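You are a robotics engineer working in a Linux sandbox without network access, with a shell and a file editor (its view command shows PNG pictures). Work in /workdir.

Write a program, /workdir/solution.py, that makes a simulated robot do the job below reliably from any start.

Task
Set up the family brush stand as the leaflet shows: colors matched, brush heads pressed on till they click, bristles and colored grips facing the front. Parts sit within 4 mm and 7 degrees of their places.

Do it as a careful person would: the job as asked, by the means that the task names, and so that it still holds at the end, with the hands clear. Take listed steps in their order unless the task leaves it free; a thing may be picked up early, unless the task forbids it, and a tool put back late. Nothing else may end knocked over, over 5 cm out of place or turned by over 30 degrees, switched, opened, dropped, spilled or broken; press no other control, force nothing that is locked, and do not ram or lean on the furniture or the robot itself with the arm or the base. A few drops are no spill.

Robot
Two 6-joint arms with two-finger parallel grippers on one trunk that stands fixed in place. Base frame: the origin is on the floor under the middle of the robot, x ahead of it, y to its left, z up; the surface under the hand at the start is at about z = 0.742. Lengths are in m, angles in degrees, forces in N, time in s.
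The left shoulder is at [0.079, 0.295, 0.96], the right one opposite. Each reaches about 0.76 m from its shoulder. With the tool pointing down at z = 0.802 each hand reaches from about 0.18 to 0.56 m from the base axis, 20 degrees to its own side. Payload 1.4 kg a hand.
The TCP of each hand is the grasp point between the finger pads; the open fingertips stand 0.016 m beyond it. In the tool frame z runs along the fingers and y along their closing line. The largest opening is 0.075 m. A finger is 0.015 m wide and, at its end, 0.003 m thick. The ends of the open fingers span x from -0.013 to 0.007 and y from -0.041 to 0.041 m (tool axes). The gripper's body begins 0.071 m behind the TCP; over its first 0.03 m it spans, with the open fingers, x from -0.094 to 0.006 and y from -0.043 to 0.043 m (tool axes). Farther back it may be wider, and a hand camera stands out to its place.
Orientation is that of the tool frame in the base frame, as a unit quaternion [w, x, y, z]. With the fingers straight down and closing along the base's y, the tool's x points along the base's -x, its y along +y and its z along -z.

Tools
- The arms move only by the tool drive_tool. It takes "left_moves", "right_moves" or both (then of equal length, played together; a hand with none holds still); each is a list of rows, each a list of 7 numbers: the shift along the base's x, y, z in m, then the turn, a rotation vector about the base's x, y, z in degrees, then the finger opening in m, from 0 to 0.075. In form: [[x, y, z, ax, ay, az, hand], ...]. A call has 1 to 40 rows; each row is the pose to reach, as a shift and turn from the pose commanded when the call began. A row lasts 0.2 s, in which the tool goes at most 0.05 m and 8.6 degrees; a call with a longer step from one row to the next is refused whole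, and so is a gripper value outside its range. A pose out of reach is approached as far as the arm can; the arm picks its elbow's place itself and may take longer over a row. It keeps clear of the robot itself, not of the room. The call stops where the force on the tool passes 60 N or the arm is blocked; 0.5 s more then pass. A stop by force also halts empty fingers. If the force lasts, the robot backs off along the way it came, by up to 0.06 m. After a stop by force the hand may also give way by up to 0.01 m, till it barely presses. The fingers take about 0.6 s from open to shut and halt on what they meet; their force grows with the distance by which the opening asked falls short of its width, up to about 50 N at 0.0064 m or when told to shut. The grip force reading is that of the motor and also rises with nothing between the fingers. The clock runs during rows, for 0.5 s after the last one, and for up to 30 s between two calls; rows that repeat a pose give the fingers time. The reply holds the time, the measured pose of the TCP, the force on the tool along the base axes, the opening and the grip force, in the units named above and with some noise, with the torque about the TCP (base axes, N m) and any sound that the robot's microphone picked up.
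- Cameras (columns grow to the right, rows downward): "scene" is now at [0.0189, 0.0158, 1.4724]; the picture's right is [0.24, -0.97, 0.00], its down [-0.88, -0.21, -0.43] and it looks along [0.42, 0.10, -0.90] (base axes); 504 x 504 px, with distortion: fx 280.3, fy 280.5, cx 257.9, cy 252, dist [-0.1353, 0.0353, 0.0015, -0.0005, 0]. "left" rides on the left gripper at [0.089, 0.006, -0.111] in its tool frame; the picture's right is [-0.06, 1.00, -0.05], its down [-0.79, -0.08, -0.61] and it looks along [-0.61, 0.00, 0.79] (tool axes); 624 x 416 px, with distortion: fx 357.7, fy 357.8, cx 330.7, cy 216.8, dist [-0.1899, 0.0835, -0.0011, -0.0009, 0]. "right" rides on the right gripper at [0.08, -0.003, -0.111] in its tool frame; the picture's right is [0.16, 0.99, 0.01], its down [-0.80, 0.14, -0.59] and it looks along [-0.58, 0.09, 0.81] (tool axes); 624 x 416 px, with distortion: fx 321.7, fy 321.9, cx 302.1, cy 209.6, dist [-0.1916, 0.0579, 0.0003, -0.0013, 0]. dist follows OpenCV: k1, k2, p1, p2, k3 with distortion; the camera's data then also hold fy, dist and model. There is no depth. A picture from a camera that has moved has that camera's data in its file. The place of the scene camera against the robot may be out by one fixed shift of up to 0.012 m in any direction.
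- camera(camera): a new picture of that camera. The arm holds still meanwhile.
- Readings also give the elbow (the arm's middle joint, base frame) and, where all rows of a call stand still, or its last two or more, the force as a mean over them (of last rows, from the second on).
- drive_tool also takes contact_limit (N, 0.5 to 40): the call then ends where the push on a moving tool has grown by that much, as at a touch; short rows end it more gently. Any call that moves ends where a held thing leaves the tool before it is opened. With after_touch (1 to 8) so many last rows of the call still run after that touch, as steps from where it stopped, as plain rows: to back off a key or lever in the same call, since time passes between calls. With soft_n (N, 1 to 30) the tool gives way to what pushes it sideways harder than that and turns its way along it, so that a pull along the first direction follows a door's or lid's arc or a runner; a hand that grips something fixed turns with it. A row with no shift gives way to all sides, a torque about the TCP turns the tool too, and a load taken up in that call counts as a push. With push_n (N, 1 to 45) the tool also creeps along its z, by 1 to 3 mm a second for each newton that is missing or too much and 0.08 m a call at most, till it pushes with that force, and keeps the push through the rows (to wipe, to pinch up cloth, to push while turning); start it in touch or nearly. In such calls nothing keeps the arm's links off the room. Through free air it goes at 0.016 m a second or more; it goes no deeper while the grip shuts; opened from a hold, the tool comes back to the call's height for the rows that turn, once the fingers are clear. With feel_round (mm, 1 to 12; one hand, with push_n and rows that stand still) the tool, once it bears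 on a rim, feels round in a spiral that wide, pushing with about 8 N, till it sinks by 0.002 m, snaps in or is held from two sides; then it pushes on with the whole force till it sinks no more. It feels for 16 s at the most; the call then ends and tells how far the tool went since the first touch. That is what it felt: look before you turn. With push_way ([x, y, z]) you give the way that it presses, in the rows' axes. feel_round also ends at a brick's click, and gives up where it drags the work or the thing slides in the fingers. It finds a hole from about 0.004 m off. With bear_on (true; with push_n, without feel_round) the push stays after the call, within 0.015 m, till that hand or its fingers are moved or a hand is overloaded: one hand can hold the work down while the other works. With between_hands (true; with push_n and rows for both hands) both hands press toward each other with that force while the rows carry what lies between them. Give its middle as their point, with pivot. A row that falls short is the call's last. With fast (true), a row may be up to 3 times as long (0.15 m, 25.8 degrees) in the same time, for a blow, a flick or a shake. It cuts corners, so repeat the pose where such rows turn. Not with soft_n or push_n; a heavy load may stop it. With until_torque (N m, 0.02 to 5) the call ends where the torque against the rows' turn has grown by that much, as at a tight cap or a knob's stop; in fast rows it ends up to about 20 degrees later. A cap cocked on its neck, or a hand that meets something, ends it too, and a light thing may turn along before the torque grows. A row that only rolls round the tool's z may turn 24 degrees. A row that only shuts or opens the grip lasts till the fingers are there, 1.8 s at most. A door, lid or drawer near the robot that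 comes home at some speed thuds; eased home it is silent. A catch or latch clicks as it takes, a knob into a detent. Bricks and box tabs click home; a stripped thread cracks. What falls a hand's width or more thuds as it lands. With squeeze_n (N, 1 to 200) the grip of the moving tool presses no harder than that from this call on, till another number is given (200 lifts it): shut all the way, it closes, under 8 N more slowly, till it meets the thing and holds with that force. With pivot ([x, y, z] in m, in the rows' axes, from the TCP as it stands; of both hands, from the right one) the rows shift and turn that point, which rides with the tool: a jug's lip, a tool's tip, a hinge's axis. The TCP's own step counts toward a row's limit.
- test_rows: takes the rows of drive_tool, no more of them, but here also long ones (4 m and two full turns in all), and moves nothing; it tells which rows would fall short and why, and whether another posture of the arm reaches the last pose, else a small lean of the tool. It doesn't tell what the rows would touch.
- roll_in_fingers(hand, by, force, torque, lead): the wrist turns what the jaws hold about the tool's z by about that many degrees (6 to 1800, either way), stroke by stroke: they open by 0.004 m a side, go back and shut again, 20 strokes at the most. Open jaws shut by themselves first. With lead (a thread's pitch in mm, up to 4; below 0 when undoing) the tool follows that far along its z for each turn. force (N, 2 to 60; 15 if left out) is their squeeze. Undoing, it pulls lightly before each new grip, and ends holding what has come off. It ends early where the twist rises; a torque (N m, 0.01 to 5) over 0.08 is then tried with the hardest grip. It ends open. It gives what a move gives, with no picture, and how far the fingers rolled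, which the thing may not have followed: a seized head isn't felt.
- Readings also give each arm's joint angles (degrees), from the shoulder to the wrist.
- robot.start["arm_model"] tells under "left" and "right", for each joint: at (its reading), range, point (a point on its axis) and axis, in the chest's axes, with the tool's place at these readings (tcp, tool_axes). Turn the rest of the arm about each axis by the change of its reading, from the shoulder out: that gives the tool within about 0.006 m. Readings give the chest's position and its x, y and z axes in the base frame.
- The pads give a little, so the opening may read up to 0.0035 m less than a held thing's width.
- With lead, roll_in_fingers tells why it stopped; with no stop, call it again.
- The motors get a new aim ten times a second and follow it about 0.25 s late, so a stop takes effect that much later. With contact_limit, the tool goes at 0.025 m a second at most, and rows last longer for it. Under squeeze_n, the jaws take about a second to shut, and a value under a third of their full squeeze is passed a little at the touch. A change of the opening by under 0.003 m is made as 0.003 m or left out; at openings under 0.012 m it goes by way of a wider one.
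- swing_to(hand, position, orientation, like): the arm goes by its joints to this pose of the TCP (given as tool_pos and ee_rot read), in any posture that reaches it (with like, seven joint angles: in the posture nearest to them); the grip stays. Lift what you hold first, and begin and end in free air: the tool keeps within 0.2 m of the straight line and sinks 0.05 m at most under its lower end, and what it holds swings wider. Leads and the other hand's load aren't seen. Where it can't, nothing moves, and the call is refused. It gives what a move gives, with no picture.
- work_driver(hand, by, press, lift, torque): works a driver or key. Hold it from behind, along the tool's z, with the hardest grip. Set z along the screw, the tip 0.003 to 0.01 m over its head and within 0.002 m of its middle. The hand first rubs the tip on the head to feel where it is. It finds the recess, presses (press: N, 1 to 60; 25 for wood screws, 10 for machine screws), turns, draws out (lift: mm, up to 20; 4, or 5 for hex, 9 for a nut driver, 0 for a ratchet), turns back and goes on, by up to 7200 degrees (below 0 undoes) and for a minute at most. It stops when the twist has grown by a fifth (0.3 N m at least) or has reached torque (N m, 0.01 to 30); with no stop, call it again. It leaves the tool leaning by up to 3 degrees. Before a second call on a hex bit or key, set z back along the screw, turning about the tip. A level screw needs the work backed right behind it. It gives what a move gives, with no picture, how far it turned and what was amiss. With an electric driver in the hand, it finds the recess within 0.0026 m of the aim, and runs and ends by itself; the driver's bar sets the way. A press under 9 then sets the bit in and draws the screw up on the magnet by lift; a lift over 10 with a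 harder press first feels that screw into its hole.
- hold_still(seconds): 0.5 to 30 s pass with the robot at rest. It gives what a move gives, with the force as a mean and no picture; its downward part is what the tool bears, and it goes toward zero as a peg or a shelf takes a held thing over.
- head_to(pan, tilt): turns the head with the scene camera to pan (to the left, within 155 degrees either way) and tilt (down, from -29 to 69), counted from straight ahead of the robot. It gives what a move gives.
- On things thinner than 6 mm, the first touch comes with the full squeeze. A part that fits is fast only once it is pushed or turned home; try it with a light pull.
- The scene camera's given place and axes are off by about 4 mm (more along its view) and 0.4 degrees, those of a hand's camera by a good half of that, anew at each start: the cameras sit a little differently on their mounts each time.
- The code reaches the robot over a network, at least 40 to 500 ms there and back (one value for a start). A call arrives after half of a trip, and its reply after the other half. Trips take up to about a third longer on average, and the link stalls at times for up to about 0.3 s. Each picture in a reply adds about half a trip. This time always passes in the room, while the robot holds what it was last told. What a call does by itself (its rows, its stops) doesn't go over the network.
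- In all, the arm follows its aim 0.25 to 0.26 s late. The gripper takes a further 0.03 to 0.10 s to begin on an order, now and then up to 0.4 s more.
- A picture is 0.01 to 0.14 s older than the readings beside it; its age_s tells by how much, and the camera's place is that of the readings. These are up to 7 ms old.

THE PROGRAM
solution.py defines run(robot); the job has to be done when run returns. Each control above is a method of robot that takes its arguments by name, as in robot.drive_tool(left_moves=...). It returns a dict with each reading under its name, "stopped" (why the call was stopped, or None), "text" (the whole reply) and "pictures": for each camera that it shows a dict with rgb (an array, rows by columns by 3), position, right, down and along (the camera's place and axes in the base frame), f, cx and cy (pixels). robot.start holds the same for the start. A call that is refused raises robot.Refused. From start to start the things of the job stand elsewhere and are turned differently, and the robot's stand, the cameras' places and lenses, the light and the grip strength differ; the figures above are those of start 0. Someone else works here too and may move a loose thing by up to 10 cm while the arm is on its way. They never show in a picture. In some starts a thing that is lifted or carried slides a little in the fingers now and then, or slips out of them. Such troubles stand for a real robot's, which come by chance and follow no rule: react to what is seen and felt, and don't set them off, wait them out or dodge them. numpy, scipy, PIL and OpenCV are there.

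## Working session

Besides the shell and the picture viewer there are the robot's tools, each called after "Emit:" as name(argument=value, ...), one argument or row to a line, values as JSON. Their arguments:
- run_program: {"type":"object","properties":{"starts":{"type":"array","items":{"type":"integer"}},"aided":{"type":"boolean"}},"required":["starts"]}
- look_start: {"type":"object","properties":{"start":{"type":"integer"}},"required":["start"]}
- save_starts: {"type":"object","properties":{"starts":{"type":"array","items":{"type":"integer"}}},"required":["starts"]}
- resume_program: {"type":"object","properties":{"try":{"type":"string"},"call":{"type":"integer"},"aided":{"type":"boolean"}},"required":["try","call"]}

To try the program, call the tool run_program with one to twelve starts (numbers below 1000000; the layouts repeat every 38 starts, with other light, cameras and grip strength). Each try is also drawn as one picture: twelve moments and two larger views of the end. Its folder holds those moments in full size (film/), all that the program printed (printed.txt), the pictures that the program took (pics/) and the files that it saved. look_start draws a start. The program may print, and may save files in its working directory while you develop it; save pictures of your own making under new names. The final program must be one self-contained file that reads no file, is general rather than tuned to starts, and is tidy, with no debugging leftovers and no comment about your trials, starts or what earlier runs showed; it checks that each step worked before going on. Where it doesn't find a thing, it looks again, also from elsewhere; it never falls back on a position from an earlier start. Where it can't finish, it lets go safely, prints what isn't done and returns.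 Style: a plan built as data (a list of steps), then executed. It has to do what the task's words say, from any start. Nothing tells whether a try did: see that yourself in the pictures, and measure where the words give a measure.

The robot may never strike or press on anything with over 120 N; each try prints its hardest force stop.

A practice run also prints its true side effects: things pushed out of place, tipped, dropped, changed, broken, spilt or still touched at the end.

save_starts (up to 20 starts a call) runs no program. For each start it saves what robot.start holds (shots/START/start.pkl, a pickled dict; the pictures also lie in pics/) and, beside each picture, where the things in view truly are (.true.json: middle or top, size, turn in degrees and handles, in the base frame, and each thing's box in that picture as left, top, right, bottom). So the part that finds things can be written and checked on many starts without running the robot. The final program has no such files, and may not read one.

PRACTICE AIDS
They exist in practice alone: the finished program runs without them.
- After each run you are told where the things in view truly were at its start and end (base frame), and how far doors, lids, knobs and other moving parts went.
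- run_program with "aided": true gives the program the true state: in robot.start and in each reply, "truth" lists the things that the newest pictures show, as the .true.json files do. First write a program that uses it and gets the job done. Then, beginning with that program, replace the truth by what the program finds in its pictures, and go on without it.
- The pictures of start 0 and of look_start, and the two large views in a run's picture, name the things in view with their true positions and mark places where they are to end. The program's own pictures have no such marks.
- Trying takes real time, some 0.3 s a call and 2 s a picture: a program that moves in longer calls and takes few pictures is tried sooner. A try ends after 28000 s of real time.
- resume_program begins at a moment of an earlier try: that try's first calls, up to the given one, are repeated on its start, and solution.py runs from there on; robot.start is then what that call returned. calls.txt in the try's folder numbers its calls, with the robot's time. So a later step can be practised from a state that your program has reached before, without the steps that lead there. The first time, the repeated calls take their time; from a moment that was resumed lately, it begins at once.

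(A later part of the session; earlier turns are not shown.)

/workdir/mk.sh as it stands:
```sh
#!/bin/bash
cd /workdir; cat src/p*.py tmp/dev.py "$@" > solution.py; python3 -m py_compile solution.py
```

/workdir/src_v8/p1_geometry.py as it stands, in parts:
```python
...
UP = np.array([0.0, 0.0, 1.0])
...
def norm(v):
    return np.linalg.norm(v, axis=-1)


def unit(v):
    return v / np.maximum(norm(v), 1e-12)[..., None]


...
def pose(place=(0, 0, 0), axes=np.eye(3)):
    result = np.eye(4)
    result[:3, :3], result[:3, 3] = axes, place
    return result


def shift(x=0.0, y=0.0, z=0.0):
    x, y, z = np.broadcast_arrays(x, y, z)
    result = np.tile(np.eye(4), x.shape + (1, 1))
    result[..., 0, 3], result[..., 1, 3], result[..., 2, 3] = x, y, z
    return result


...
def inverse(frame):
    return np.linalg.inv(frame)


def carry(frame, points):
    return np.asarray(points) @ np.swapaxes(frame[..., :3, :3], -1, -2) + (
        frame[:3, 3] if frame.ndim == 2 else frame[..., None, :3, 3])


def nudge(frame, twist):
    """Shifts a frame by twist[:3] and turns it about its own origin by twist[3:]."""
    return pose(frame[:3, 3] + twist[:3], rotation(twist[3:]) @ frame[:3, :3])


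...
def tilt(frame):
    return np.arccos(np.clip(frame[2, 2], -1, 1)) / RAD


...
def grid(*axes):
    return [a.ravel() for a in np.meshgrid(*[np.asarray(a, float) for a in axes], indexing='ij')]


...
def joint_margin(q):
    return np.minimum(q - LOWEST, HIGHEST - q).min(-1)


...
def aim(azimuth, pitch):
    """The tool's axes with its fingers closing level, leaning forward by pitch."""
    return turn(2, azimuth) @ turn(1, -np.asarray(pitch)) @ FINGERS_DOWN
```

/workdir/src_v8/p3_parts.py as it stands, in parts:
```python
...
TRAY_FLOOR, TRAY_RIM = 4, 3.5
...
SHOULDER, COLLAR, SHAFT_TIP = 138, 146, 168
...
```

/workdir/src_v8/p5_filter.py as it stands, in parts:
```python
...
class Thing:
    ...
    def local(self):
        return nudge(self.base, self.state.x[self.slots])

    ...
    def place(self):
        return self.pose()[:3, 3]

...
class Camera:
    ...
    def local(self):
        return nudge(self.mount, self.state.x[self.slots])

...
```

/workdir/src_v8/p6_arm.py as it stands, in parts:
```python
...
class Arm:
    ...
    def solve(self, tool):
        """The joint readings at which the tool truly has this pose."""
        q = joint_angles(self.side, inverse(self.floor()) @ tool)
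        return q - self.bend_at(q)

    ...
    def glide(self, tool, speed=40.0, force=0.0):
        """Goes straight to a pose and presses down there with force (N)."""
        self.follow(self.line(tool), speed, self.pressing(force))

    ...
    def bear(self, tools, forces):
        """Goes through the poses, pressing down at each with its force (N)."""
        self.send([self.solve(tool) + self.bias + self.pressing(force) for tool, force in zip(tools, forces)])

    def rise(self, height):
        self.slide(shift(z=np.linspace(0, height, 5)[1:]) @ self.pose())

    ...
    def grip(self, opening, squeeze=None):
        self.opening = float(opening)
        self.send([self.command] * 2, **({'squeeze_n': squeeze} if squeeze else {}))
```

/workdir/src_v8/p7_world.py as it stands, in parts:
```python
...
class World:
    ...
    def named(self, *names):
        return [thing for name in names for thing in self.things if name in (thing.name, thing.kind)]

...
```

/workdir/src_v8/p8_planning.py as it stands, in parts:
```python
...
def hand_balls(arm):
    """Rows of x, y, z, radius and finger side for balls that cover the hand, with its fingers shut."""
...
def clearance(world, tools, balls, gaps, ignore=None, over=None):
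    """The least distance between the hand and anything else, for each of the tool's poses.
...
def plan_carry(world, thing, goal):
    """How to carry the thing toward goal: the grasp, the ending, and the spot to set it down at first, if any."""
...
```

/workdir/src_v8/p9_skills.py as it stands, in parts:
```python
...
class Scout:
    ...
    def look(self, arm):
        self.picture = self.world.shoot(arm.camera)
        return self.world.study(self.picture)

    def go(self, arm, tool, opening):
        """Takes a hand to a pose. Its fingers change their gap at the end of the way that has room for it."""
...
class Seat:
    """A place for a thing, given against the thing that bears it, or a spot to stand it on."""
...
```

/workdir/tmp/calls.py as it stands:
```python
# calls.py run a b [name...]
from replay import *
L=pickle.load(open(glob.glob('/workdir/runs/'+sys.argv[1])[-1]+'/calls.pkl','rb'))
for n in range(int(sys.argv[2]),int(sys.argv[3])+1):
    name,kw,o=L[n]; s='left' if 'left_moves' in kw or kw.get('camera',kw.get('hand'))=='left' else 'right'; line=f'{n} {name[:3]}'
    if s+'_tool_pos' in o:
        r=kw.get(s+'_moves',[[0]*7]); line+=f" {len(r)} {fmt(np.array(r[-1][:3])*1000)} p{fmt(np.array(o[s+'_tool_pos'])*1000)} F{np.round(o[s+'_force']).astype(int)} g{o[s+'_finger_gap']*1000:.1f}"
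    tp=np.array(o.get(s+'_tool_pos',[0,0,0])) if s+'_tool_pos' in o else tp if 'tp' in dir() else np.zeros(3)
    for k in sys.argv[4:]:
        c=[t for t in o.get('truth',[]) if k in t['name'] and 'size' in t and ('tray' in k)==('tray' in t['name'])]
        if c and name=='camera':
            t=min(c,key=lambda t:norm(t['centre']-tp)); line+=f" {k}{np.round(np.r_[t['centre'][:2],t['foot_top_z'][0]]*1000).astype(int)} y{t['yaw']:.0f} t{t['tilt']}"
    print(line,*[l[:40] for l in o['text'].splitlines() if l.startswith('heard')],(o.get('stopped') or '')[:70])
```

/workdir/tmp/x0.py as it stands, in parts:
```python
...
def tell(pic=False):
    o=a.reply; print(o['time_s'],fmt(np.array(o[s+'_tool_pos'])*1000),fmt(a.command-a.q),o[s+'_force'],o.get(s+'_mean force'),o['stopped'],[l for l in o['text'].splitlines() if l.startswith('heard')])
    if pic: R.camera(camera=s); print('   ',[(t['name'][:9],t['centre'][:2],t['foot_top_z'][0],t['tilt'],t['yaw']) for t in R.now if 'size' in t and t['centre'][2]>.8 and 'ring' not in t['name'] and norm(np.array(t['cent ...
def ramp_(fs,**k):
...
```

```bash
cd /workdir; cat src/p6_arm.py; python3 tmp/calls.py '043_*t31' 328 348 'pink ring' tray | cut -c1-260
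```

```text
# ---------------------------------------------------------------- the arms

STIFFNESS = np.array([80, 80, 80, 10, 10, 10]) * RAD
DRAG = np.array([0.33, 0.33, 0.32, 0.72, 0.7, 0.58])
LOAD_DRAG = np.array([0, 0.105, 0.125, 0.2, 0, 0])
PULSE_START = np.array([0.35, 0.9, 0.55, 0.45, 0.3, 0.25])
PULSE_GAIN = np.array([0.6, 0.75, 0.6, 0.5, 0.45, 0.42])
PULSE_SCATTER = np.array([0.08, 0.25, 0.2, 0.1, 0.1, 0.1])
SLACK = np.array([0.08, 0.1, 0.12, 0.2, 0.15, 0.15, 0.5, 0.5, 0.5])
SUBSETS = [np.array([k >> j & 1 for j in range(6)], bool) for k in range(1, 64)]


def drag(torques):
    """How far friction holds each joint back under these loads."""
    return DRAG + LOAD_DRAG * np.abs(torques)


class Arm:
    """Moves one arm, with its joints' friction and its calibration taken into account."""

    def __init__(self, robot, state, side):
        self.robot, self.state, self.side = robot, state, side
        self.errors = state.add([1, 1.5, 1.5, 3, 1.5, 1.5] + [0, 0.06, 0.15, 0.4, 0.6, 0] + [0.03] * 6 + [0.3] * 6,
                                [0] * 12 + [-0.11, -0.055, -0.01, -0.02, -0.04, -0.04] + [0] * 6).reshape(4, 6)
        self.footing = state.add([9, 3, 6, 0.3, 0.6, 0], [0, 0, 0, 0, -0.9, 0])
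        self.slack = state.add(SLACK)
        self.q, self.held, self.other, self.clicks, self.adrift = None, None, None, 0, False
        self.bias, self.pulses = np.array([0, -0.2, -0.2, 0, 0, 0]), np.array([PULSE_START, PULSE_START])
        self.listen(robot.start)
        self.command, self.opening = self.q.copy(), min(self.gap, 75)
        self.camera = Camera(state, side, robot.start['pictures'][side], self)

    def listen(self, reply):
        """Takes in the readings of a reply."""
        told = pose(np.array(reply[self.side + '_tool_pos']) * 1000, from_quaternion(reply[self.side + '_ee_rot']))
        reckoned = links(self.side, np.delete(reply[self.side + '_joint angles'], 2))[-1]
        self.note(nudge(told, difference(reckoned, told) * [0, 0, 0, 0.5, 0.5, 0.5]))
        self.gap = reply[self.side + '_finger_gap'] * 1000
        self.reply = reply

    def note(self, read):
        q = joint_angles(self.side, read)
        if self.q is not None:
            self.state.fade(self.slack, SLACK, np.exp(-norm(q - self.q) / 30))
        self.read, self.q = read, q
        self.torques = gravity_torques(self.side, links(self.side, q))

    def causes(self, q, torques, lead=0.0):
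        """What the joints' errors are proportional to: one, load, play and angle."""
        play, angles = np.tanh(2.2 * lead / drag(torques)), (q - [30, 20, 90, 50, 90, 0]) / 60
        return np.stack(np.broadcast_arrays(1, torques, play, angles), -2)

    def bend(self, causes):
        return (self.state.x[self.errors] * causes).sum(-2) + self.state.x[self.slack[:6]]

    def floor(self):
        """The shift and tilt of the whole arm."""
        twist = self.state.x[self.footing] + np.r_[self.state.x[self.slack[6:]], 0, 0, 0]
        return nudge(pose(shoulder(self.side)), twist) @ pose(-shoulder(self.side))

    def present_causes(self):
        return self.causes(self.q, self.torques, self.command - self.bias - self.q)

    def pose(self):
        """Where the tool truly is."""
        return self.floor() @ links(self.side, self.q + self.bend(self.present_causes()))[-1]

    def twists(self, point):
        return joint_twists(self.side, links(self.side, self.q + self.bend(self.present_causes())),
                            carry(inverse(self.floor()), point))

    def rows(self):
        place, pick = self.pose()[:3, 3], self.state.pick
        twists = self.twists(place)
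        return (pick(self.errors.ravel(), np.hstack([twists * cause for cause in self.present_causes()]))
                + pick(self.footing, lever(place - shoulder(self.side)))
                + pick(self.slack, np.c_[twists, np.eye(6)[:, :3]]))

    def bend_at(self, q):
        return self.bend(self.causes(np.asarray(q), gravity_torques(self.side, links(self.side, q))))

    def poses(self, q):
        """Where the tool would truly be at these joint readings."""
        return self.floor() @ links(self.side, q + self.bend_at(q))[-1]

    def solve(self, tool):
        """The joint readings at which the tool truly has this pose."""
        q = joint_angles(self.side, inverse(self.floor()) @ tool)
        return q - self.bend_at(q)

    def send(self, commands, **options):
        """Plays a list of joint commands, one row each."""
        path = [self.command]
        for q in commands:
            path += divide(self.side, path[-1], np.clip(q, LOWEST - [0, 0, 8, 0, 0, 0], HIGHEST), 42, 7.5)
        for first in range(1, len(path), 40):
            start, chunk = links(self.side, self.command)[-1], path[first:first + 40]
            rows = [[*map(float, difference(tool, start) * [1e-3, 1e-3, 1e-3, 1, 1, 1]), self.opening / 1000]
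                    for tool in links(self.side, chunk)[-1]]
            self.listen(self.robot.drive_tool(**{self.side + '_moves': rows}, **options))
            self.command = chunk[-1]
            self.clicks += sum(line.startswith('heard') and ('snap' in line or 'click' in line)
                               for line in self.reply['text'].splitlines())
            stop = self.reply['stopped']
            if stop:
                self.other.command = self.other.q.copy()
            if stop or 'out of reach' in self.reply['text']:
                self.resume()
                raise Trouble(f'the {self.side} arm ' + (f'was {stop}' if stop else 'fell short'))

    def resume(self):
        """Sets the commanded pose to where the arm is. If that is refused, it is tried again in free air."""
        self.command, self.adrift = self.q.copy(), False
        try:
            self.listen(self.robot.swing_to(hand=self.side, position=[float(x) for x in self.read[:3, 3] / 1000],
                                            orientation=to_quaternion(self.read),
                                            like=self.reply[self.side + '_joint angles']))
        except self.robot.Refused:
            self.adrift = True

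    def follow(self, path, speed=100.0, push=np.zeros(6)):
        """Goes through the joint angles of path. Each command leads its joint by what friction holds it back."""
        steps = [self.q]
        for q in path:
            steps += divide(self.side, steps[-1], q, 0.2 * speed, 0.04 * speed)
        steps = np.array(steps)
        ahead = steps[np.minimum(np.arange(len(steps)) + 2, len(steps) - 1)] - steps[np.maximum(np.arange(len(steps)) - 6, 0)]
        leads = drag(gravity_torques(self.side, links(self.side, steps))) * np.clip(ahead / 0.25, -1, 1)
        commands = steps + self.bias + leads + np.outer(np.linspace(0, 1, len(steps)), push)
        self.send([*commands, commands[-1], commands[-1]])
        clear = np.abs(ahead[-1]) > 1
        if not push.any():
            self.bias += 0.15 * clear * np.clip(steps[-1] - self.q, -0.6, 0.6)

    def trace(self, tools):
        """Joint angles for a row of poses, all of which have to be within reach."""
        path = self.solve(np.array(tools))
        if joint_margin(path).min() < -2:
            raise Trouble('the place is out of reach')
        return list(path)

    def line(self, tool):
        """Joint angles along the straight way to a pose."""
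        start = self.pose()
        twist = difference(tool, start)
        count = int(max(norm(twist[:3]) / 15, norm(twist[3:]) / 4)) + 1
        return self.trace([nudge(start, twist * k / count) for k in range(1, count + 1)])

    def glide(self, tool, speed=40.0, force=0.0):
        """Goes straight to a pose and presses down there with force (N)."""
        self.follow(self.line(tool), speed, self.pressing(force))

    def pressing(self, force):
        return -force * self.twists(self.pose()[:3, 3])[2] / RAD / 1000 / STIFFNESS

    def bear(self, tools, forces):
        """Goes through the poses, pressing down at each with its force (N)."""
        self.send([self.solve(tool) + self.bias + self.pressing(force) for tool, force in zip(tools, forces)])

    def rise(self, height):
        self.slide(shift(z=np.linspace(0, height, 5)[1:]) @ self.pose())

    def back_off(self, distance):
        self.slide(self.pose() @ shift(z=-np.linspace(0, distance, 8)[1:]))

    def slide(self, tools):
        """Goes through the poses as closely as the joints allow."""
        self.follow(np.clip(self.solve(tools), LOWEST, HIGHEST), 40)

    def relax(self):
        self.send([self.q + self.bias])

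    def settle(self, goal, tolerances, point=np.eye(4), tries=10):
        """Brings a frame that rides on the tool to goal, with short pulses that break the joints' friction."""
        weights, self.pulses = 1 / np.asarray(tolerances, float), (self.pulses + PULSE_START) / 2
        for _ in range(tries):
            frame = self.pose() @ point
            error = difference(goal, frame) * weights
            if norm(error) < 1:
                return True
            self.pulse(self.best_step(self.twists(frame[:3, 3]) * weights[:, None], error))
        return norm(difference(goal, self.pose() @ point) * weights) < 1

    @staticmethod
    def best_step(twists, error):
        """The step of the joints that is likely to leave the least error. Coarse joints stay out if they can."""
        best, least = None, np.inf
        for chosen in SUBSETS:
            effects, step = (twists[:, chosen] ** 2).sum(0), np.zeros(6)
            step[chosen] = np.linalg.solve(twists[:, chosen].T @ twists[:, chosen] + np.diag(0.01 * effects),
                                           twists[:, chosen].T @ error)
            cost = norm(twists @ step - error) ** 2 + effects @ (0.5 * PULSE_SCATTER ** 2 + 0.01 * step ** 2)[chosen]
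            if cost < least:
                best, least = step, cost
        return best

    def pulse(self, step):
        way, before = np.sign(step), self.q
        side, small = (way > 0).astype(int), np.abs(step) < 0.6
        rest = before + step + self.bias
        lead = rest + way * drag(self.torques)
        peak = lead + way * self.pulses[side, range(6)] + step / PULSE_GAIN - step
        self.send([np.where(small, rest, lead)] * (1 if small.all() else 2) + [np.where(small, peak, lead), rest])
        shortfall = np.clip(way * (before + step - self.q), -0.4, 0.4)
        self.pulses[side, range(6)] += 0.5 * small * shortfall / PULSE_GAIN
        self.pulses = np.clip(self.pulses, PULSE_START - 0.5, PULSE_START + 0.8)

    def grip(self, opening, squeeze=None):
        self.opening = float(opening)
        self.send([self.command] * 2, **({'squeeze_n': squeeze} if squeeze else {}))

328 cam pink ring[ 442 -272  754] y41 t0 tray[ 371 -186  749] y-79 t0 
329 dri 13 [-1.3 -3.3 -27.8] p[356.2 36.3 929.2] F[1 2 2] g17.5 
330 cam pink ring[ 442 -272  754] y41 t0 tray[ 371 -186  749] y-79 t0 
331 dri 1 [1.9 2.6 2.2] p[356.2 36.5 929.3] F[0 1 2] g17.5 
332 dri 2 [0.0 0.0 0.0] p[356.1 36.6 929.3] F[1 0 0] g34.6 
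333 dri 10 [-8.1 -10.8 51.3] p[347.7 26.4 967.5] F[ 0  0 -1] g34.6 
334 cam pink ring[ 442 -272  754] y41 t0 tray[ 371 -186  749] y-79 t0 
335 dri 21 [91.1 -304.4 -187.2] p[441.4 -276.0 803.7] F[0 0 0] g34.6 
336 cam pink ring[ 442 -272  754] y41 t0 tray[ 371 -186  749] y-79 t0 
337 dri 7 [-1.1 10.1 -21.3] p[443.6 -271.3 783.7] F[-1  0  0] g34.6 
338 cam pink ring[ 442 -272  754] y41 t0 tray[ 371 -186  749] y-79 t0 
339 dri 5 [-0.4 -5.0 -12.8] p[442.3 -271.9 769.6] F[0 0 2] g34.6 
340 cam pink ring[ 442 -272  754] y41 t0 tray[ 371 -186  749] y-79 t0 
341 dri 3 [7.0 2.0 10.1] p[442.6 -270.8 769.8] F[ 0  0 -1] g34.6 
342 dri 2 [0.0 0.0 0.0] p[442.9 -271.5 770.0] F[0 0 1] g17.5 
343 cam pink ring[ 442 -272  754] y41 t0 tray[ 371 -186  749] y-78 t0 
344 dri 9 [6.2 -1.4 45.0] p[443.7 -272.8 798.6] F[ 0 -1 -2] g17.5 
345 cam pink ring[ 444 -273  781] y39 t6 tray[ 375 -185  749] y-80 t6 
346 dri 29 [-149.4 287.8 151.8] p[394.5 -82.9 1084.0] F[-2 -1 -1] g0.0 heard: thud, thud, thud stopped in row 19 (right hand): the held thing left the tool; the comm
347 swi 1 [0.0 0.0 0.0] p[394.9 -83.3 1084.2] F[-1  0  0] g0.0 
348 dri 1 [-0.2 -0.2 3.4] p[394.9 -83.6 1084.6] F[-2 -1 -2] g0.0 
```

```bash
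cd /workdir; python3 tmp/zoom.py 4 330 043_start31:336:pinkring 043_start31:340:pinkring 043_start31:343:pinkring 043_start31:345:pinkring; ls runs/043_start31/s3[0-4]*; cat mkx.sh; cat tmp/x1.py; cat tmp/dev.py
```

```text
runs/043_start31/s300.pkl
runs/043_start31/s302.pkl
runs/043_start31/s306.pkl
runs/043_start31/s310.pkl
runs/043_start31/s312.pkl
runs/043_start31/s314.pkl
runs/043_start31/s318.pkl
runs/043_start31/s320.pkl
runs/043_start31/s322.pkl
runs/043_start31/s324.pkl
runs/043_start31/s326.pkl
runs/043_start31/s328.pkl
runs/043_start31/s330.pkl
runs/043_start31/s334.pkl
runs/043_start31/s336.pkl
runs/043_start31/s338.pkl
runs/043_start31/s340.pkl
runs/043_start31/s343.pkl
runs/043_start31/s345.pkl
#!/bin/sh
# mkx.sh run/sNNN experiment.py
cd /workdir; ./mk.sh; echo "SNAP='$1'" >> solution.py; cat $2 >> solution.py; python3 -m py_compile solution.py && echo ok
def experiment(robot):
    ring=K.world.named('pink ring')[0]; arm=ring.holder; K.focus=[ring]
    def tell(s):
        K.look(arm); print(s,arm.reply['right_force'],round(arm.gap,1),[(t['name'][-4:],t['centre'],t['tilt']) for t in K.spy.now if t['name'] in('pink ring','brush head tray')])
    tell('start'); start=ring.pose(); local=ring.local(); arm.grip(0,40); axis=arm.pose()[:3,1]
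    for k in range(1,7):
        arm.glide(nudge(start,np.r_[0,0,2*k,axis*15*(-1)**k])@inverse(local),60); tell(f'rock {k}')
    arm.glide(nudge(start,np.r_[0,0,20,0,0,0])@inverse(local),40); tell('up')

import sys, pickle, time, traceback
np.set_printoptions(precision=2, suppress=True, linewidth=220)
class Spy:
    def __init__(s, robot):
        s.r=robot; s.start=dict(robot.start); s.now=[]; s.t=0
        if len(s.start.get('pictures',{}))<3: s.start['pictures']=pickle.load(open('/workdir/shots/0/start.pkl','rb'))['pictures']
        s.Refused=robot.Refused; s.log=[('start',{},robot.start)]; s.keep(robot.start); s.last=None
    def keep(s,o):
        s.now=o.get('truth',[]); s.t=o.get('time_s',s.t)
    def __getattr__(s,name):
        def call(**kw):
            o=s.last=getattr(s.r,name)(**kw); s.log.append((name,kw,{**o,'pictures':list(o.get('pictures',()))})); s.keep(o)
            for l in o['text'].splitlines():
                if any(k in l.lower() for k in('sound','click','thud','heard','slip','microphone')): print('   ##',len(s.log)-1,l[:200])
            if o.get('stopped'): print('   ## stopped',len(s.log)-1,o['stopped'])
            return o
        return call
    def dump(s): pickle.dump(s.log,open('calls.pkl','wb'))
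KIND={'stand':'stand','tray':'tray','handle':'handle','head':'head','ring':'ring','saucer':'saucer','cup':'cup','box':'floss'}
def true_of(t,truth):
    c=[x for x in truth if 'size' in x and KIND.get(x['name'].split()[-1])==t.kind and (not t.colour or x['name'].startswith(t.colour))]
    return min(c,key=lambda x:norm(true_pose(x)[:3,3]-t.place())) if c and t.base is not None else None
def nearest(w,t,truth):
    x=true_of(t,truth)
    return np.r_[t.middle()-true_pose(x)[:3,3]-(x['foot_top_z'][1]-x['foot_top_z'][0])*500*UP,wrap(yaw(t.pose())-x['yaw'],SYMMETRY[t.kind]) if t.kind in SYMMETRY else 0] if x else None
def true_pose(t):
    k=KIND.get(t['name'].split()[-1]); T=pose(np.r_[t['centre'][:2],t['foot_top_z'][0]]*1000)@turn(2,t['yaw'])
    return T@shift(0,1.5) if k=='head' else T
def from_truth(w,truth,noise=3):
    for t in truth:
        k=KIND.get(t['name'].split()[-1])
        if not k or 'size' not in t: continue
        c=t['name'].split()[0]; th=w.add(k,c if c in COLOURS else None); T=true_pose(t); th.true=t
        lv=0.03 if k in('stand','tray') else 0.2
        th.put(T,[noise,noise,20,lv,lv,2])
        z0=[x for x in truth if 'stand' in x['name']][0]['foot_top_z'][0]
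        w.state.x[w.table_slot]=z0*1000
        w.rest(th)
def overlay(w,pic,matches,name=None,S=2):
    im=cv2.resize(pic.rgb[...,::-1].astype(np.uint8),None,fx=S,fy=S,interpolation=cv2.INTER_CUBIC)
    cs,_=cv2.findContours(cv2.resize(pic.blocked,None,fx=S,fy=S).astype(np.uint8),cv2.RETR_LIST,cv2.CHAIN_APPROX_SIMPLE); cv2.drawContours(im,cs,-1,(0,255,255),1)
    for t,m in matches.items():
        if hasattr(m,'outline'):
            for u in m.outline.lay(m.view)[0]: cv2.circle(im,tuple(int(k) for k in ((u+.5)*S-.5)*8),8,(255,0,255) if m.good else (0,0,255),-1,cv2.LINE_AA,3)
    if pic.camera.arm: im=im[::-1,::-1].copy()
    if name: cv2.putText(im,name,(5,25),0,0.8,(0,255,255),2); cv2.imwrite(name+'.jpg',im,[1,80])
    return im
def brief(ms): return ' '.join(f"{t.name.replace(' ','')}{'' if m.good else '!'}({m.count},{m.quality:.2f},{m.score:.2f},{m.surprise:.0f})" for t,m in ms.items())
def fmt(v): return '['+' '.join(f'{x:.1f}' for x in v)+']' if v is not None else '-'
Plain=Worker
class Debug(Plain):
    def __init__(s,robot):
        global K; K=s
        sys.stdout=open('out.txt','w',buffering=1); s.spy=Spy(robot); s.focus=[]; s.seat=None; s.seen={}; super().__init__(s.spy); w=s.world
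        shoot,find,widely=w.shoot,w.find,w.rematch
        def shoot2(cam):
            snap=snapshot(w,s); p=shoot(cam); pickle.dump((snap,s.spy.last['pictures'][cam.name],cam.name,s.spy.now),open(f's{s.n():03d}.pkl','wb'))
            for x in s.spy.now:
                if 'size' in x and x['name']!='brush head': s.seen[x['name']]=x
                elif 'size' in x: s.seen[tuple(np.round(np.array(x['centre'])*40))]=x
            return p
        def find2(p,t,*a,**k):
            m=find(p,t,*a,**k)
            if m: print('   found',s.n(),t.name,f'{m.merit:.2f}',fmt(t.place()),fmt(nearest(w,t,s.spy.now)))
            return m
        def widely2(p,t,m,*a):
            r=widely(p,t,m,*a)
            if r is not m and t.kind!='tray': print('    wide',t.name,f'{m.merit:.2f},{m.surprise:.0f}->{r.merit:.2f}',fmt(difference(r.view,r.start)))
            return r
        w.shoot,w.find,w.rematch=shoot2,find2,widely2
    def n(s): return len(s.spy.log)-1
    def look(s,arm):
        ms=super().look(arm); f=[t for t in s.focus if t.base is not None]
        print('   ',s.n(),arm.side[0],brief({t:m for t,m in ms.items() if t in f or not m.good and m.share>.5 and m.count>30 and t.kind!='tray'}),*[fmt(nearest(s.world,t,s.spy.now)) for t in f],s.rel())
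        return ms
    def rel(s):
        if len(s.focus)<2: return ''
        t,b=s.focus; r='est'+fmt(difference(t.pose(),s.seat.pose())); x,y=true_of(t,s.spy.now),true_of(b,s.spy.now)
        if x and y: r+=' true'+fmt(difference(true_pose(x),true_pose(y)@s.seat.offset)[[0,1,2,5]])+f" tilt {x['tilt']},{y['tilt']}"
        return r
    def survey(s):
        super().survey(); print('SURVEY',s.n(),*[f"{t.name.replace(' ','')}{t.seen}{fmt(nearest(s.world,t,list(s.seen.values())))}" for t in s.world.things])
    def grasp(s,t,g):
        s.focus=[t]; print(' grasp',s.n(),t.name,g.arm.side,'pitch',round(np.arccos(-g.tool[2,2])/RAD),'z',round(g.tool[2,3]),'q',fmt(g.arm.solve(t.pose()@g.tool)),f'doubt {t.doubt():.1f}'); super().grasp(t,g)
        print('   gap',round(g.arm.gap,1),'in hand',fmt(difference(inverse(t.local()),g.tool)))
    def insert(s,t,seat):
        s.focus=[t,seat.bearer]; s.seat=seat; print(' insert',s.n(),t.name,f'ending {yaw(seat.offset):.0f},{tilt(seat.offset):.0f}'); return super().insert(t,seat)
    def sink(s,t,seat,h,*a,**k):
        r=super().sink(t,seat,h,*a,**k)
        if not r: print('  BLOCKED',s.n(),t.name,f'{seat.height(t):.1f} for {h}')
        return r
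    def reach(s,t,g):
        if not g.width: s.focus=[t]; print(' hook',s.n(),t.name,g.arm.side,round(np.arccos(-g.tool[2,2])/RAD))
        return super().reach(t,g)
    def twist(s,t,a): print(' twist',s.n(),t.name,round(a,1)); return super().twist(t,a)
    def stand_on(s,t,p): print(' stand_on',s.n(),t.name,fmt(p[:3,3])); return super().stand_on(t,p)
    def inspect(s,t,*a,**k):
        s.focus=[t]; print('  inspect',t.name,f'doubt {t.doubt():.1f}'); return super().inspect(t,*a,**k)
    def work_on(s,t,seat):
        try: r=super().work_on(t,seat)
        except Trouble as e: print('TROUBLE',s.n(),e,[f.name for f in traceback.extract_tb(e.__traceback__)][1:]); raise
        if r: s.focus=[t,seat.bearer]; s.seat=seat; print('DONE',s.n(),f'{s.spy.t:.0f}s',t.name,s.rel()); s.focus=[]
        return r
Worker=Debug; plain_run=run
def run(robot):
    try:
        if 'SNAP' in globals():
            Worker(robot); load_into(K.world,pickle.load(open('/workdir/runs/'+SNAP+'.pkl','rb'))[0],K)
        globals().get('experiment',plain_run)(robot)
    except Exception: traceback.print_exc(file=sys.stdout); raise
    finally: K.spy.dump()

def plain(o): return {k:(v.copy() if isinstance(v,np.ndarray) else v) for k,v in vars(o).items() if isinstance(v,(np.ndarray,int,float,str,bool,np.number,np.bool_)) or v is None}
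def snapshot(w,k=None):
    d=dict(state=plain(w.state),w=plain(w),ov=plain(w.overview),arms={s:(plain(a),plain(a.camera)) for s,a in w.arms.items()},things=[(plain(t),t.holder and (t.holder.side if isinstance(t.holder,Arm) else w.things.index(t.holder)),len(t.solids)) for t in w.things])
    if k: d['seats']={w.things.index(t):(w.things.index(s.bearer),s.offset) for t,s in k.seats.items()}; d['parked']=[a.side for a in k.parked]; g=k.last_grasp; d['grasp']=g and (g.arm.side,g.tool,g.width,g.back,g.opening)
    return d
def load_into(w,d,k=None):
    for p,h,*n in d['things']:
        t=w.add(p['kind'],p['colour']); t.known=True; vars(t).update({k:v for k,v in p.items() if k not in('radius','height')})
        if t.kind=='tray' and n and n[0]>1: t.set_shape(fittings('handle' if n[0]==4 else 'head')+shape('tray',None))
    vars(w.state).update(d['state']); vars(w).update(d['w']); vars(w.overview).update(d['ov'])
    for s,(a,c) in d['arms'].items(): vars(w.arms[s]).update(a); vars(w.arms[s].camera).update(c)
    for t,(p,h,*_) in zip(w.things,d['things']):
        if h in w.arms: t.holder=w.arms[h]; t.holder.held=t
        elif h is not None: t.holder=w.things[h]
    if k:
        k.seats={w.things[t]:Seat(w.things[b],o) for t,(b,o) in d['seats'].items()}; k.parked={w.arms[s] for s in d['parked']}; g=d['grasp']; k.last_grasp=g and Grasp(w.arms[g[0]],*(*g[1:],g[2]+16)[:4])
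```

View /workdir/tmp/a.png

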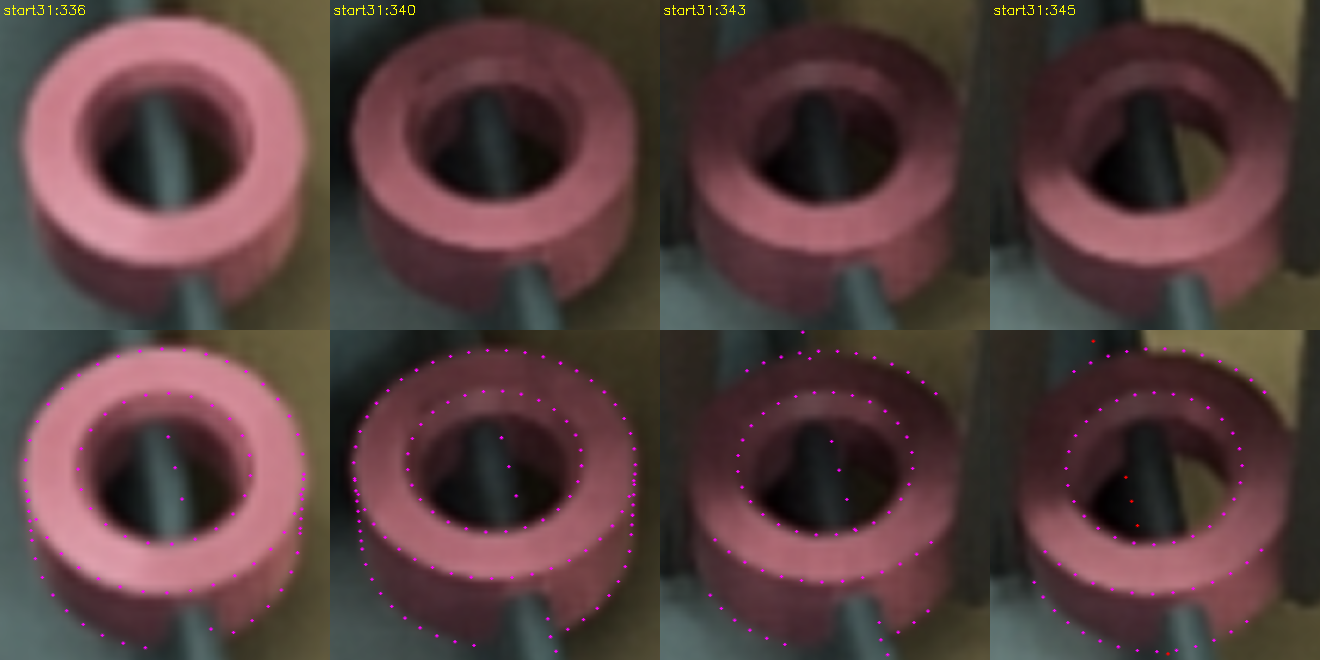

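```bash
cd /workdir; grep -n "def aim" -A6 src/p1_geometry.py; cat > tmp/x1.py <<'E'
def experiment(robot):
    w=K.world; ring=w.named('pink ring')[0]; K.focus=[ring]
    tray=min(w.named('tray'),key=lambda t:norm(t.place()-ring.place()))
    seat=Seat(w.named('pink handle')[0],shift(z=SHOULDER))
    grasp=plan_carry(w,ring,seat.pose())[0]; arm=grasp.arm; helper=arm.other
    K.grasp(ring,grasp)
    def tell(s):
        K.look(arm); print(s,arm.reply['right_force'],arm.reply['left_force'],round(arm.gap,1),[(t['name'][-4:],t['centre'],t['tilt']) for t in K.spy.now if t['name'] in('pink ring','brush head tray')])
    spot=tray.place()+TRAY_FLOOR*UP
    az,pi=grid(np.arange(-180,180,10),np.arange(10,61,10))
    tools=pose(spot)@aim(az,pi)@shift(z=-15)
    room=np.minimum(clearance(w,tools,hand_balls(helper),0,tray,spot[2]+5),40)
    mine=hand_balls(arm); theirs=hand_balls(helper)
    apart=(norm(carry(tools,theirs[:,:3])[:,:,None]-carry(arm.pose(),mine[:,:3]))-mine[:,3]-theirs[:,3:4]).min((1,2))
    merit=np.minimum(np.minimum(room,apart/2),joint_margin(helper.solve(tools))*2)
    k=merit.argmax(); print(az[k],pi[k],room[k],apart[k],merit[k]); tool=tools[k]
    K.go(helper,shift(z=25)@tool,0); helper.glide(tool,20,12); tell('held')
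    arm.grip(0,40); start=arm.pose()
    for f in (1,2,3,4,6,8,10,13):
        arm.bear([shift(z=3)@start]*3,[-f]*3); tell(f'pull {f}')
E
./mkx.sh 043_start31/s334 tmp/x1.py
```

```text
203:def aim(azimuth, pitch):
204-    """The tool's axes with its fingers closing level, leaning forward by pitch."""
205-    return turn(2, azimuth) @ turn(1, -np.asarray(pitch)) @ FINGERS_DOWN
206-
ok
```

Emit:
resume_program(
  try="043_start31",
  call=333,
  aided=true,
)

```text
start 31: the program ran to its end; ended at 745 s after 31 calls; force stops 0; side effects: tb right is still touched; tb pink ring is still touched; picture: runs/047_start31/film.png
truly, at the start (base frame, m): family brush stand middle [0.41, 0.058, 0.77], turned 19.0 degrees; pink toothbrush handle middle [0.371, 0.412, 0.837], turned 166.0 degrees; pink ring middle [0.442, -0.272, 0.758], turned 41.0 degrees; blue toothbrush handle middle [0.359, 0.471, 0.837], turned 7.0 degrees; blue ring middle [0.344, -0.232, 0.757], turned -35.0 degrees; green toothbrush handle middle [0.383, 0.354, 0.837], turned -140.0 degrees; green ring middle [0.339, -0.132, 0.757], turned 81.0 degrees; floss box middle [0.229, 0.46, 0.776], turned -95.0 degrees; gray drip saucer middle [0.318, -0.185, 0.761], turned -118.0 degrees; yellow rinsing cup middle [0.275, 0.369, 0.793], turned 4.0 degrees; brush head middle [0.434, -0.098, 0.79], turned -81.0 degrees; brush head middle [0.41, -0.159, 0.79], turned -78.0 degrees; brush head middle [0.424, -0.247, 0.79], turned -96.0 degrees; handle tray middle [0.307, 0.4, 0.757], turned -79.0 degrees; brush head tray middle [0.371, -0.186, 0.761], turned -79.0 degrees
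truly, at the end (base frame, m): family brush stand middle [0.41, 0.058, 0.77], turned 19.0 degrees; pink toothbrush handle middle [0.303, 0.02, 0.857], turned 19.0 degrees; pink ring middle [0.441, -0.271, 0.76], turned 41.0 degrees; blue toothbrush handle middle [0.353, 0.039, 0.857], turned 19.0 degrees; green toothbrush handle middle [0.402, 0.056, 0.857], turned 21.0 degrees; green ring middle [0.401, 0.056, 0.915], turned 97.0 degrees; yellow rinsing cup middle [0.508, 0.095, 0.817], turned -27.0 degrees; brush head middle [0.433, -0.097, 0.79], turned -81.0 degrees; brush head middle [0.409, -0.158, 0.791], turned -78.0 degrees; brush head middle [0.423, -0.246, 0.791], turned -96.0 degrees; brush head tray middle [0.37, -0.185, 0.762], turned -79.0 degrees
```

```bash
cd /workdir; cat runs/047_start31/out.txt | cut -c1-240
```

```text
 grasp 0 pink ring right pitch 0 z 16 q [4.1 48.3 85.8 47.7 92.5 8.8] doubt 9.7
    2 r pinkring(87,0.92,1.59,2) [2.5 1.5 3.2 0.0] 
    4 r pinkring(95,0.87,1.50,1) [2.5 1.5 3.2 0.0] 
    6 r pinkring(103,0.94,1.46,1) [2.4 1.5 3.3 0.0] 
    10 r pinkring(63,0.92,1.17,0) [2.4 0.6 3.6 0.0] 
   gap 17.5 in hand [0.2 0.5 -0.8 -0.2 0.3 0.1]
-40.0 60.0 34.01415806120886 61.84951040312127 30.924755201560636
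    14 r pinkring(65,0.92,1.19,0) [2.4 0.6 3.6 0.0] 
held [0.6, 0.1, 0.9] [1.5, 0.1, 1.2] 17.5 [('ring', [0.442, -0.271, 0.758], 0), ('tray', [0.371, -0.185, 0.761], 0)]
    17 r pinkring(62,0.92,1.18,2) [2.2 0.9 3.7 0.0] 
pull 1 [0.3, 0.3, 0.0] [0.4, 0.4, 26.4] 17.1 [('ring', [0.442, -0.271, 0.758], 0), ('tray', [0.371, -0.185, 0.761], 0)]
    19 r pinkring(64,0.94,1.20,3) [2.2 1.1 3.8 0.0] 
pull 2 [0.1, 0.3, 0.2] [0.0, 0.3, 25.5] 17.1 [('ring', [0.442, -0.271, 0.758], 0), ('tray', [0.371, -0.185, 0.761], 0)]
    21 r pinkring(64,0.92,1.20,2) [2.0 1.1 3.0 0.0] 
pull 3 [-0.7, -1.0, -1.2] [0.4, 0.3, 25.7] 17.1 [('ring', [0.442, -0.271, 0.759], 0), ('tray', [0.37, -0.185, 0.761], 0)]
    23 r pinkring(63,0.89,1.17,2) [2.0 0.5 3.1 0.0] 
pull 4 [-0.1, -0.2, -1.2] [0.4, 0.7, 27.4] 17.1 [('ring', [0.442, -0.271, 0.759], 0), ('tray', [0.37, -0.185, 0.761], 0)]
    25 r pinkring(64,0.94,1.19,2) [1.7 0.9 3.4 0.0] 
pull 6 [-0.6, -0.7, -2.4] [0.0, 1.5, 26.7] 17.1 [('ring', [0.442, -0.271, 0.759], 0), ('tray', [0.37, -0.185, 0.762], 0)]
    27 r pinkring(64,0.94,1.20,1) [1.7 0.9 3.7 0.0] 
pull 8 [0.0, -0.1, -3.8] [-1.2, 1.1, 26.1] 17.1 [('ring', [0.442, -0.271, 0.759], 0), ('tray', [0.37, -0.185, 0.762], 0)]
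    29 r pinkring(64,0.92,1.20,0) [1.7 0.7 3.8 0.0] 
pull 10 [0.1, -0.5, -6.1] [-3.8, 4.0, 25.1] 17.1 [('ring', [0.442, -0.271, 0.759], 0), ('tray', [0.37, -0.185, 0.762], 0)]
    31 r pinkring(64,0.95,1.19,0) [2.4 0.7 3.5 0.0] 
pull 13 [0.4, 0.0, -7.8] [-6.2, 5.7, 27.9] 17.1 [('ring', [0.441, -0.271, 0.76], 0), ('tray', [0.37, -0.185, 0.762], 0)]
```

View /workdir/runs/047_start31/film.png

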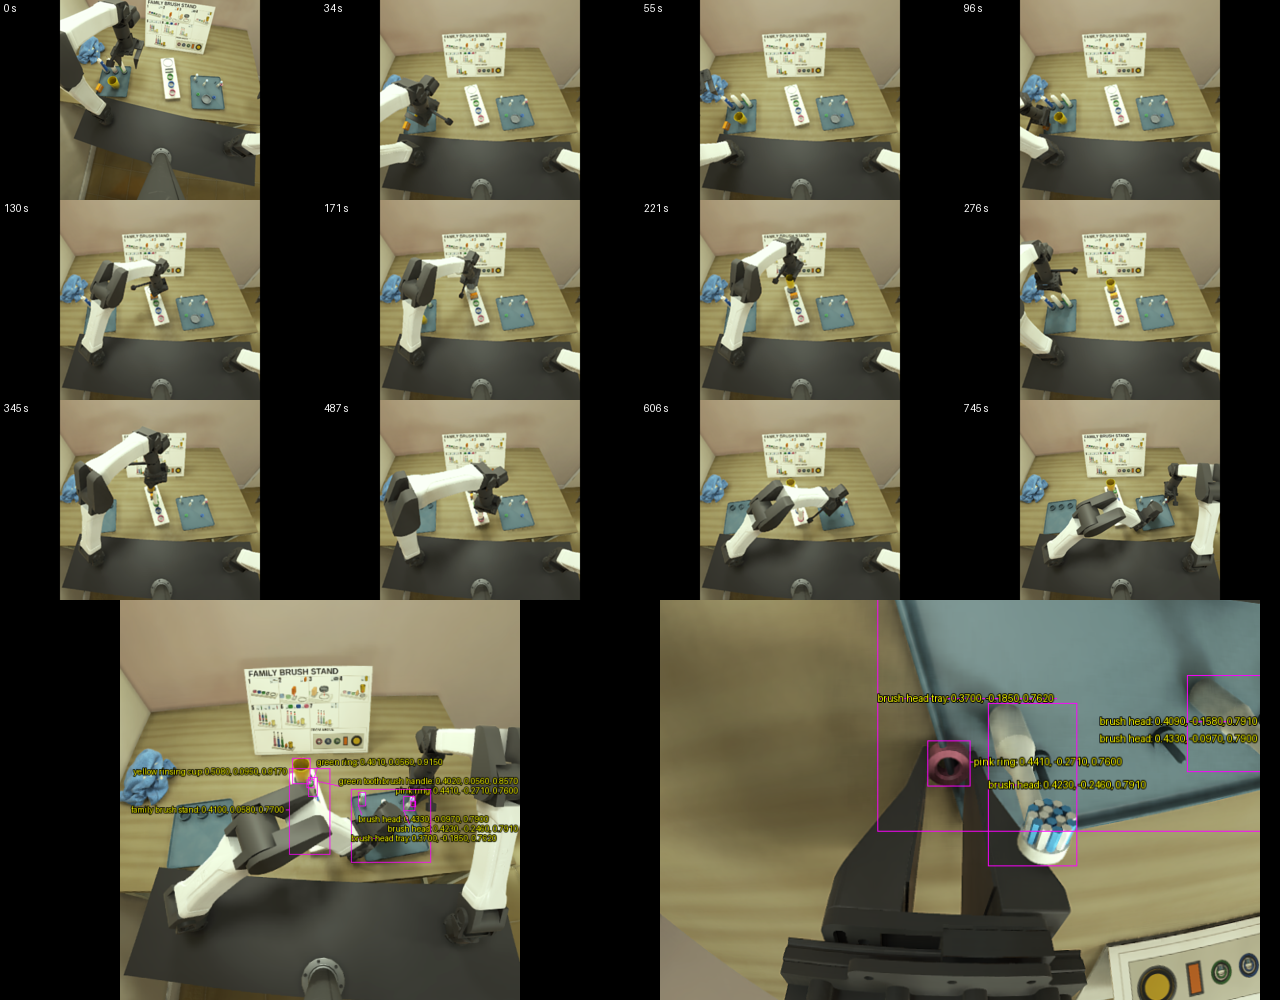

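```bash
cd /workdir; python3 - <<'E'
s=open('tmp/x1.py').read()
i=s.index("    for f in (1,2")
s=s[:i]+"""    s0=ring.pose(); local=ring.local()
    def free(): return [t for t in K.spy.now if t['name']=='pink ring'][0]['centre'][2]>0.765
    for name,axis,amp in (('twist',UP,20),('rock x',start[:3,0],15),('rock y',start[:3,1],15)):
        for k in range(4):
            arm.bear([nudge(s0,np.r_[0,0,3,axis*amp*(-1)**k])@inverse(local)]*2,[-9]*2); tell(f'{name} {k}')
            if free(): return
    for f in (16,20,25):
        arm.bear([shift(z=3)@start]*3,[-f]*3); tell(f'pull {f}')
        if free(): return
"""
s=s.replace("t['tilt'])","t['tilt'],t['yaw'])")
open('tmp/x1.py','w').write(s)
E
./mkx.sh 043_start31/s334 tmp/x1.py
```

```text
ok
```

Emit:
resume_program(
  try="043_start31",
  call=333,
  aided=true,
)

```text
start 31: the program ran to its end; ended at 743 s after 25 calls; force stops 0; side effects: tb right is still touched; tb pink ring is still touched; picture: runs/048_start31/film.png
truly, at the start (base frame, m): family brush stand middle [0.41, 0.058, 0.77], turned 19.0 degrees; pink toothbrush handle middle [0.371, 0.412, 0.837], turned 166.0 degrees; pink ring middle [0.442, -0.272, 0.758], turned 41.0 degrees; blue toothbrush handle middle [0.359, 0.471, 0.837], turned 7.0 degrees; blue ring middle [0.344, -0.232, 0.757], turned -35.0 degrees; green toothbrush handle middle [0.383, 0.354, 0.837], turned -140.0 degrees; green ring middle [0.339, -0.132, 0.757], turned 81.0 degrees; floss box middle [0.229, 0.46, 0.776], turned -95.0 degrees; gray drip saucer middle [0.318, -0.185, 0.761], turned -118.0 degrees; yellow rinsing cup middle [0.275, 0.369, 0.793], turned 4.0 degrees; brush head middle [0.434, -0.098, 0.79], turned -81.0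 degrees; brush head middle [0.41, -0.159, 0.79], turned -78.0 degrees; brush head middle [0.424, -0.247, 0.79], turned -96.0 degrees; handle tray middle [0.307, 0.4, 0.757], turned -79.0 degrees; brush head tray middle [0.371, -0.186, 0.761], turned -79.0 degrees
truly, at the end (base frame, m): family brush stand middle [0.41, 0.058, 0.77], turned 19.0 degrees; pink ring middle [0.445, -0.262, 0.772], turned 46.0 degrees; green toothbrush handle middle [0.402, 0.056, 0.857], turned 21.0 degrees; green ring middle [0.401, 0.056, 0.915], turned 97.0 degrees; yellow rinsing cup middle [0.508, 0.095, 0.817], turned -27.0 degrees; brush head middle [0.418, -0.088, 0.792], turned -75.0 degrees; brush head middle [0.401, -0.152, 0.795], turned -72.0 degrees; brush head middle [0.423, -0.238, 0.801], turned -90.0 degrees; brush head tray middle [0.365, -0.184, 0.768], turned -73.0 degrees; toothbrush leaflet middle [0.736, 0.085, 0.882], turned -86.0 degrees
```

```bash
cd /workdir; grep -v '^    ' $(ls -d runs/*_start31 | tail -1)/out.txt | cut -c1-240
```

```text
 grasp 0 pink ring right pitch 0 z 16 q [4.1 48.3 85.8 47.7 92.5 8.8] doubt 9.7
   gap 17.5 in hand [0.1 0.3 -0.9 -0.5 0.3 0.2]
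-40.0 60.0 34.01324225593093 64.21931413018588 32.10965706509294
held [0.3, -0.6, 0.3] [1.5, 0.1, 1.2] 17.5 [('ring', [0.442, -0.271, 0.758], 0, 41.0), ('tray', [0.371, -0.185, 0.761], 0, -79.0)]
twist 0 [1.1, 0.7, -5.3] [-4.8, 4.4, 25.6] 17.1 [('ring', [0.444, -0.271, 0.76], 0, 48.0), ('tray', [0.363, -0.194, 0.762], 0, -72.0)]
twist 1 [0.8, -0.5, -6.3] [-5.4, 5.1, 27.1] 17.9 [('ring', [0.436, -0.275, 0.76], 1, 43.0), ('tray', [0.361, -0.192, 0.762], 0, -76.0)]
twist 2 [0.0, 0.6, -5.4] [-3.9, 2.0, 27.8] 17.5 [('ring', [0.437, -0.273, 0.76], 0, 44.0), ('tray', [0.362, -0.191, 0.762], 0, -76.0)]
twist 3 [2.5, -0.9, -6.9] [-4.0, 5.3, 26.5] 17.5 [('ring', [0.437, -0.274, 0.76], 1, 43.0), ('tray', [0.361, -0.191, 0.762], 1, -76.0)]
rock x 0 [-3.1, -1.0, -5.3] [-4.8, 4.5, 24.0] 17.5 [('ring', [0.445, -0.262, 0.772], 5, 46.0), ('tray', [0.365, -0.184, 0.768], 4, -73.0)]
```

```bash
cd /workdir; cat > tmp/x1.py <<'E'
def experiment(robot):
    w=K.world; ring=w.named('pink ring')[0]; K.focus=[ring]
    tray=min(w.named('tray'),key=lambda t:norm(t.place()-ring.place()))
    seat=Seat(w.named('pink handle')[0],shift(z=SHOULDER))
    print('local',carry(inverse(tray.pose()),ring.place()))
    grasp=plan_carry(w,ring,seat.pose())[0]; arm=grasp.arm
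    K.grasp(ring,grasp)
    def tell(s):
        K.look(arm); print(s,arm.reply['right_force'],arm.reply['right_ft_torque'],round(arm.gap,1),'tool',round(180-tilt(arm.pose()),1),[(t['name'][-4:],t['centre'],t['tilt'],t['yaw']) for t in K.spy.now if t['name'] in('pink ring','brush head tray')])
    arm.grip(0,200); start=arm.pose()
    inward=unit(start[:3,1]*[1,1,0]); inward*=np.sign(inward@(tray.place()-ring.place())); print(inward,tray.pose()[:3,0])
    pivot=pose(ring.place()+11*inward); axis=np.cross(UP,inward)
    for a in (0,5,10,14,18,22,26,30):
        arm.bear([nudge(pivot,np.r_[0,0,0,axis*a])@inverse(pivot)@start]*2,[12]*2); tell(f'pry {a}')
    arm.rise(20); tell('up')
E
./mkx.sh 043_start31/s334 tmp/x1.py
```

```text
ok
```

Emit:
resume_program(
  try="043_start31",
  call=333,
  aided=true,
)

```text
start 31: the program crashed; ended at 727 s after 25 calls; force stops 0; side effects: tb right is still touched; picture: runs/049_start31/film.png
truly, at the start (base frame, m): family brush stand middle [0.41, 0.058, 0.77], turned 19.0 degrees; pink toothbrush handle middle [0.371, 0.412, 0.837], turned 166.0 degrees; pink ring middle [0.442, -0.272, 0.758], turned 41.0 degrees; blue toothbrush handle middle [0.359, 0.471, 0.837], turned 7.0 degrees; blue ring middle [0.344, -0.232, 0.757], turned -35.0 degrees; green toothbrush handle middle [0.383, 0.354, 0.837], turned -140.0 degrees; green ring middle [0.339, -0.132, 0.757], turned 81.0 degrees; floss box middle [0.229, 0.46, 0.776], turned -95.0 degrees; gray drip saucer middle [0.318, -0.185, 0.761], turned -118.0 degrees; yellow rinsing cup middle [0.275, 0.369, 0.793], turned 4.0 degrees; brush head middle [0.434, -0.098, 0.79], turned -81.0 degrees; brush head middle [0.41, -0.159, 0.79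], turned -78.0 degrees; brush head middle [0.424, -0.247, 0.79], turned -96.0 degrees; handle tray middle [0.307, 0.4, 0.757], turned -79.0 degrees; brush head tray middle [0.371, -0.186, 0.761], turned -79.0 degrees
truly, at the end (base frame, m): family brush stand middle [0.41, 0.058, 0.77], turned 19.0 degrees; pink toothbrush handle middle [0.303, 0.02, 0.857], turned 19.0 degrees; pink ring middle [0.436, -0.282, 0.759], turned 37.0 degrees; blue toothbrush handle middle [0.353, 0.039, 0.857], turned 19.0 degrees; blue ring middle [0.353, 0.039, 0.915], turned 9.0 degrees; green toothbrush handle middle [0.402, 0.056, 0.857], turned 21.0 degrees; green ring middle [0.401, 0.056, 0.915], turned 97.0 degrees; floss box middle [0.447, 0.071, 0.796], turned -161.0 degrees; gray drip saucer middle [0.507, 0.093, 0.781], turned -75.0 degrees; yellow rinsing cup middle [0.508, 0.095, 0.817], turned -27.0 degrees; brush head middle [0.439, -0.111, 0.79], turned -83.0 degrees; brush head middle [0.415, -0.214, 0.761], turned 168.0 degrees; brush head middle [0.422, -0.254, 0.79], turned -88.0 degrees; brush head tray middle [0.369, -0.192, 0.761], turned -82.0 degrees; handle tray middle [0.306, 0.401, 0.757], turned -79.0 degrees; blue pajama top middle [0.488, 0.668, 0.779], its own corners (two of the hem, then the upper outer ends) [[0.511, 0.68, 0.761], [0.488, 0.686, 0.751], [0.416, 0.746, 0.75], [0.529, 0.573, 0.765]], the middle of its top edge [0.44, 0.642, 0.751], 22% lying open
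Traceback (most recent call last):
  File "solution.py", line 2497, in run
    globals().get('experiment',plain_run)(robot)
    ~~~~~~~~~~~~~~~~~~~~~~~~~~~~~~~~~~~~~^^^^^^^
  File "solution.py", line 2531, in experiment
    arm.bear([nudge(pivot,np.r_[0,0,0,axis*a])@inverse(pivot)@start]*2,[12]*2); tell(f'pry {a}')
    ~~~~~~~~^^^^^^^^^^^^^^^^^^^^^^^^^^^^^^^^^^^^^^^^^^^^^^^^^^^^^^^^^^^^^^^^^^
  File "solution.py", line 1019, in bear
    self.send([self.solve(tool) + self.bias + self.pressing(force) for tool, force in zip(tools, forces)])
    ~~~~~~~~~^^^^^^^^^^^^^^^^^^^^^^^^^^^^^^^^^^^^^^^^^^^^^^^^^^^^^^^^^^^^^^^^^^^^^^^^^^^^^^^^^^^^^^^^^^^^^
  File "solution.py", line 970, in send
    raise Trouble(f'the {self.side} arm ' + (f'was {stop}' if stop else 'fell short'))
<run_path>.Trouble: the right arm was stopped in row 2 (right hand): the held thing left the tool; the commanded pose is now the measured one
```

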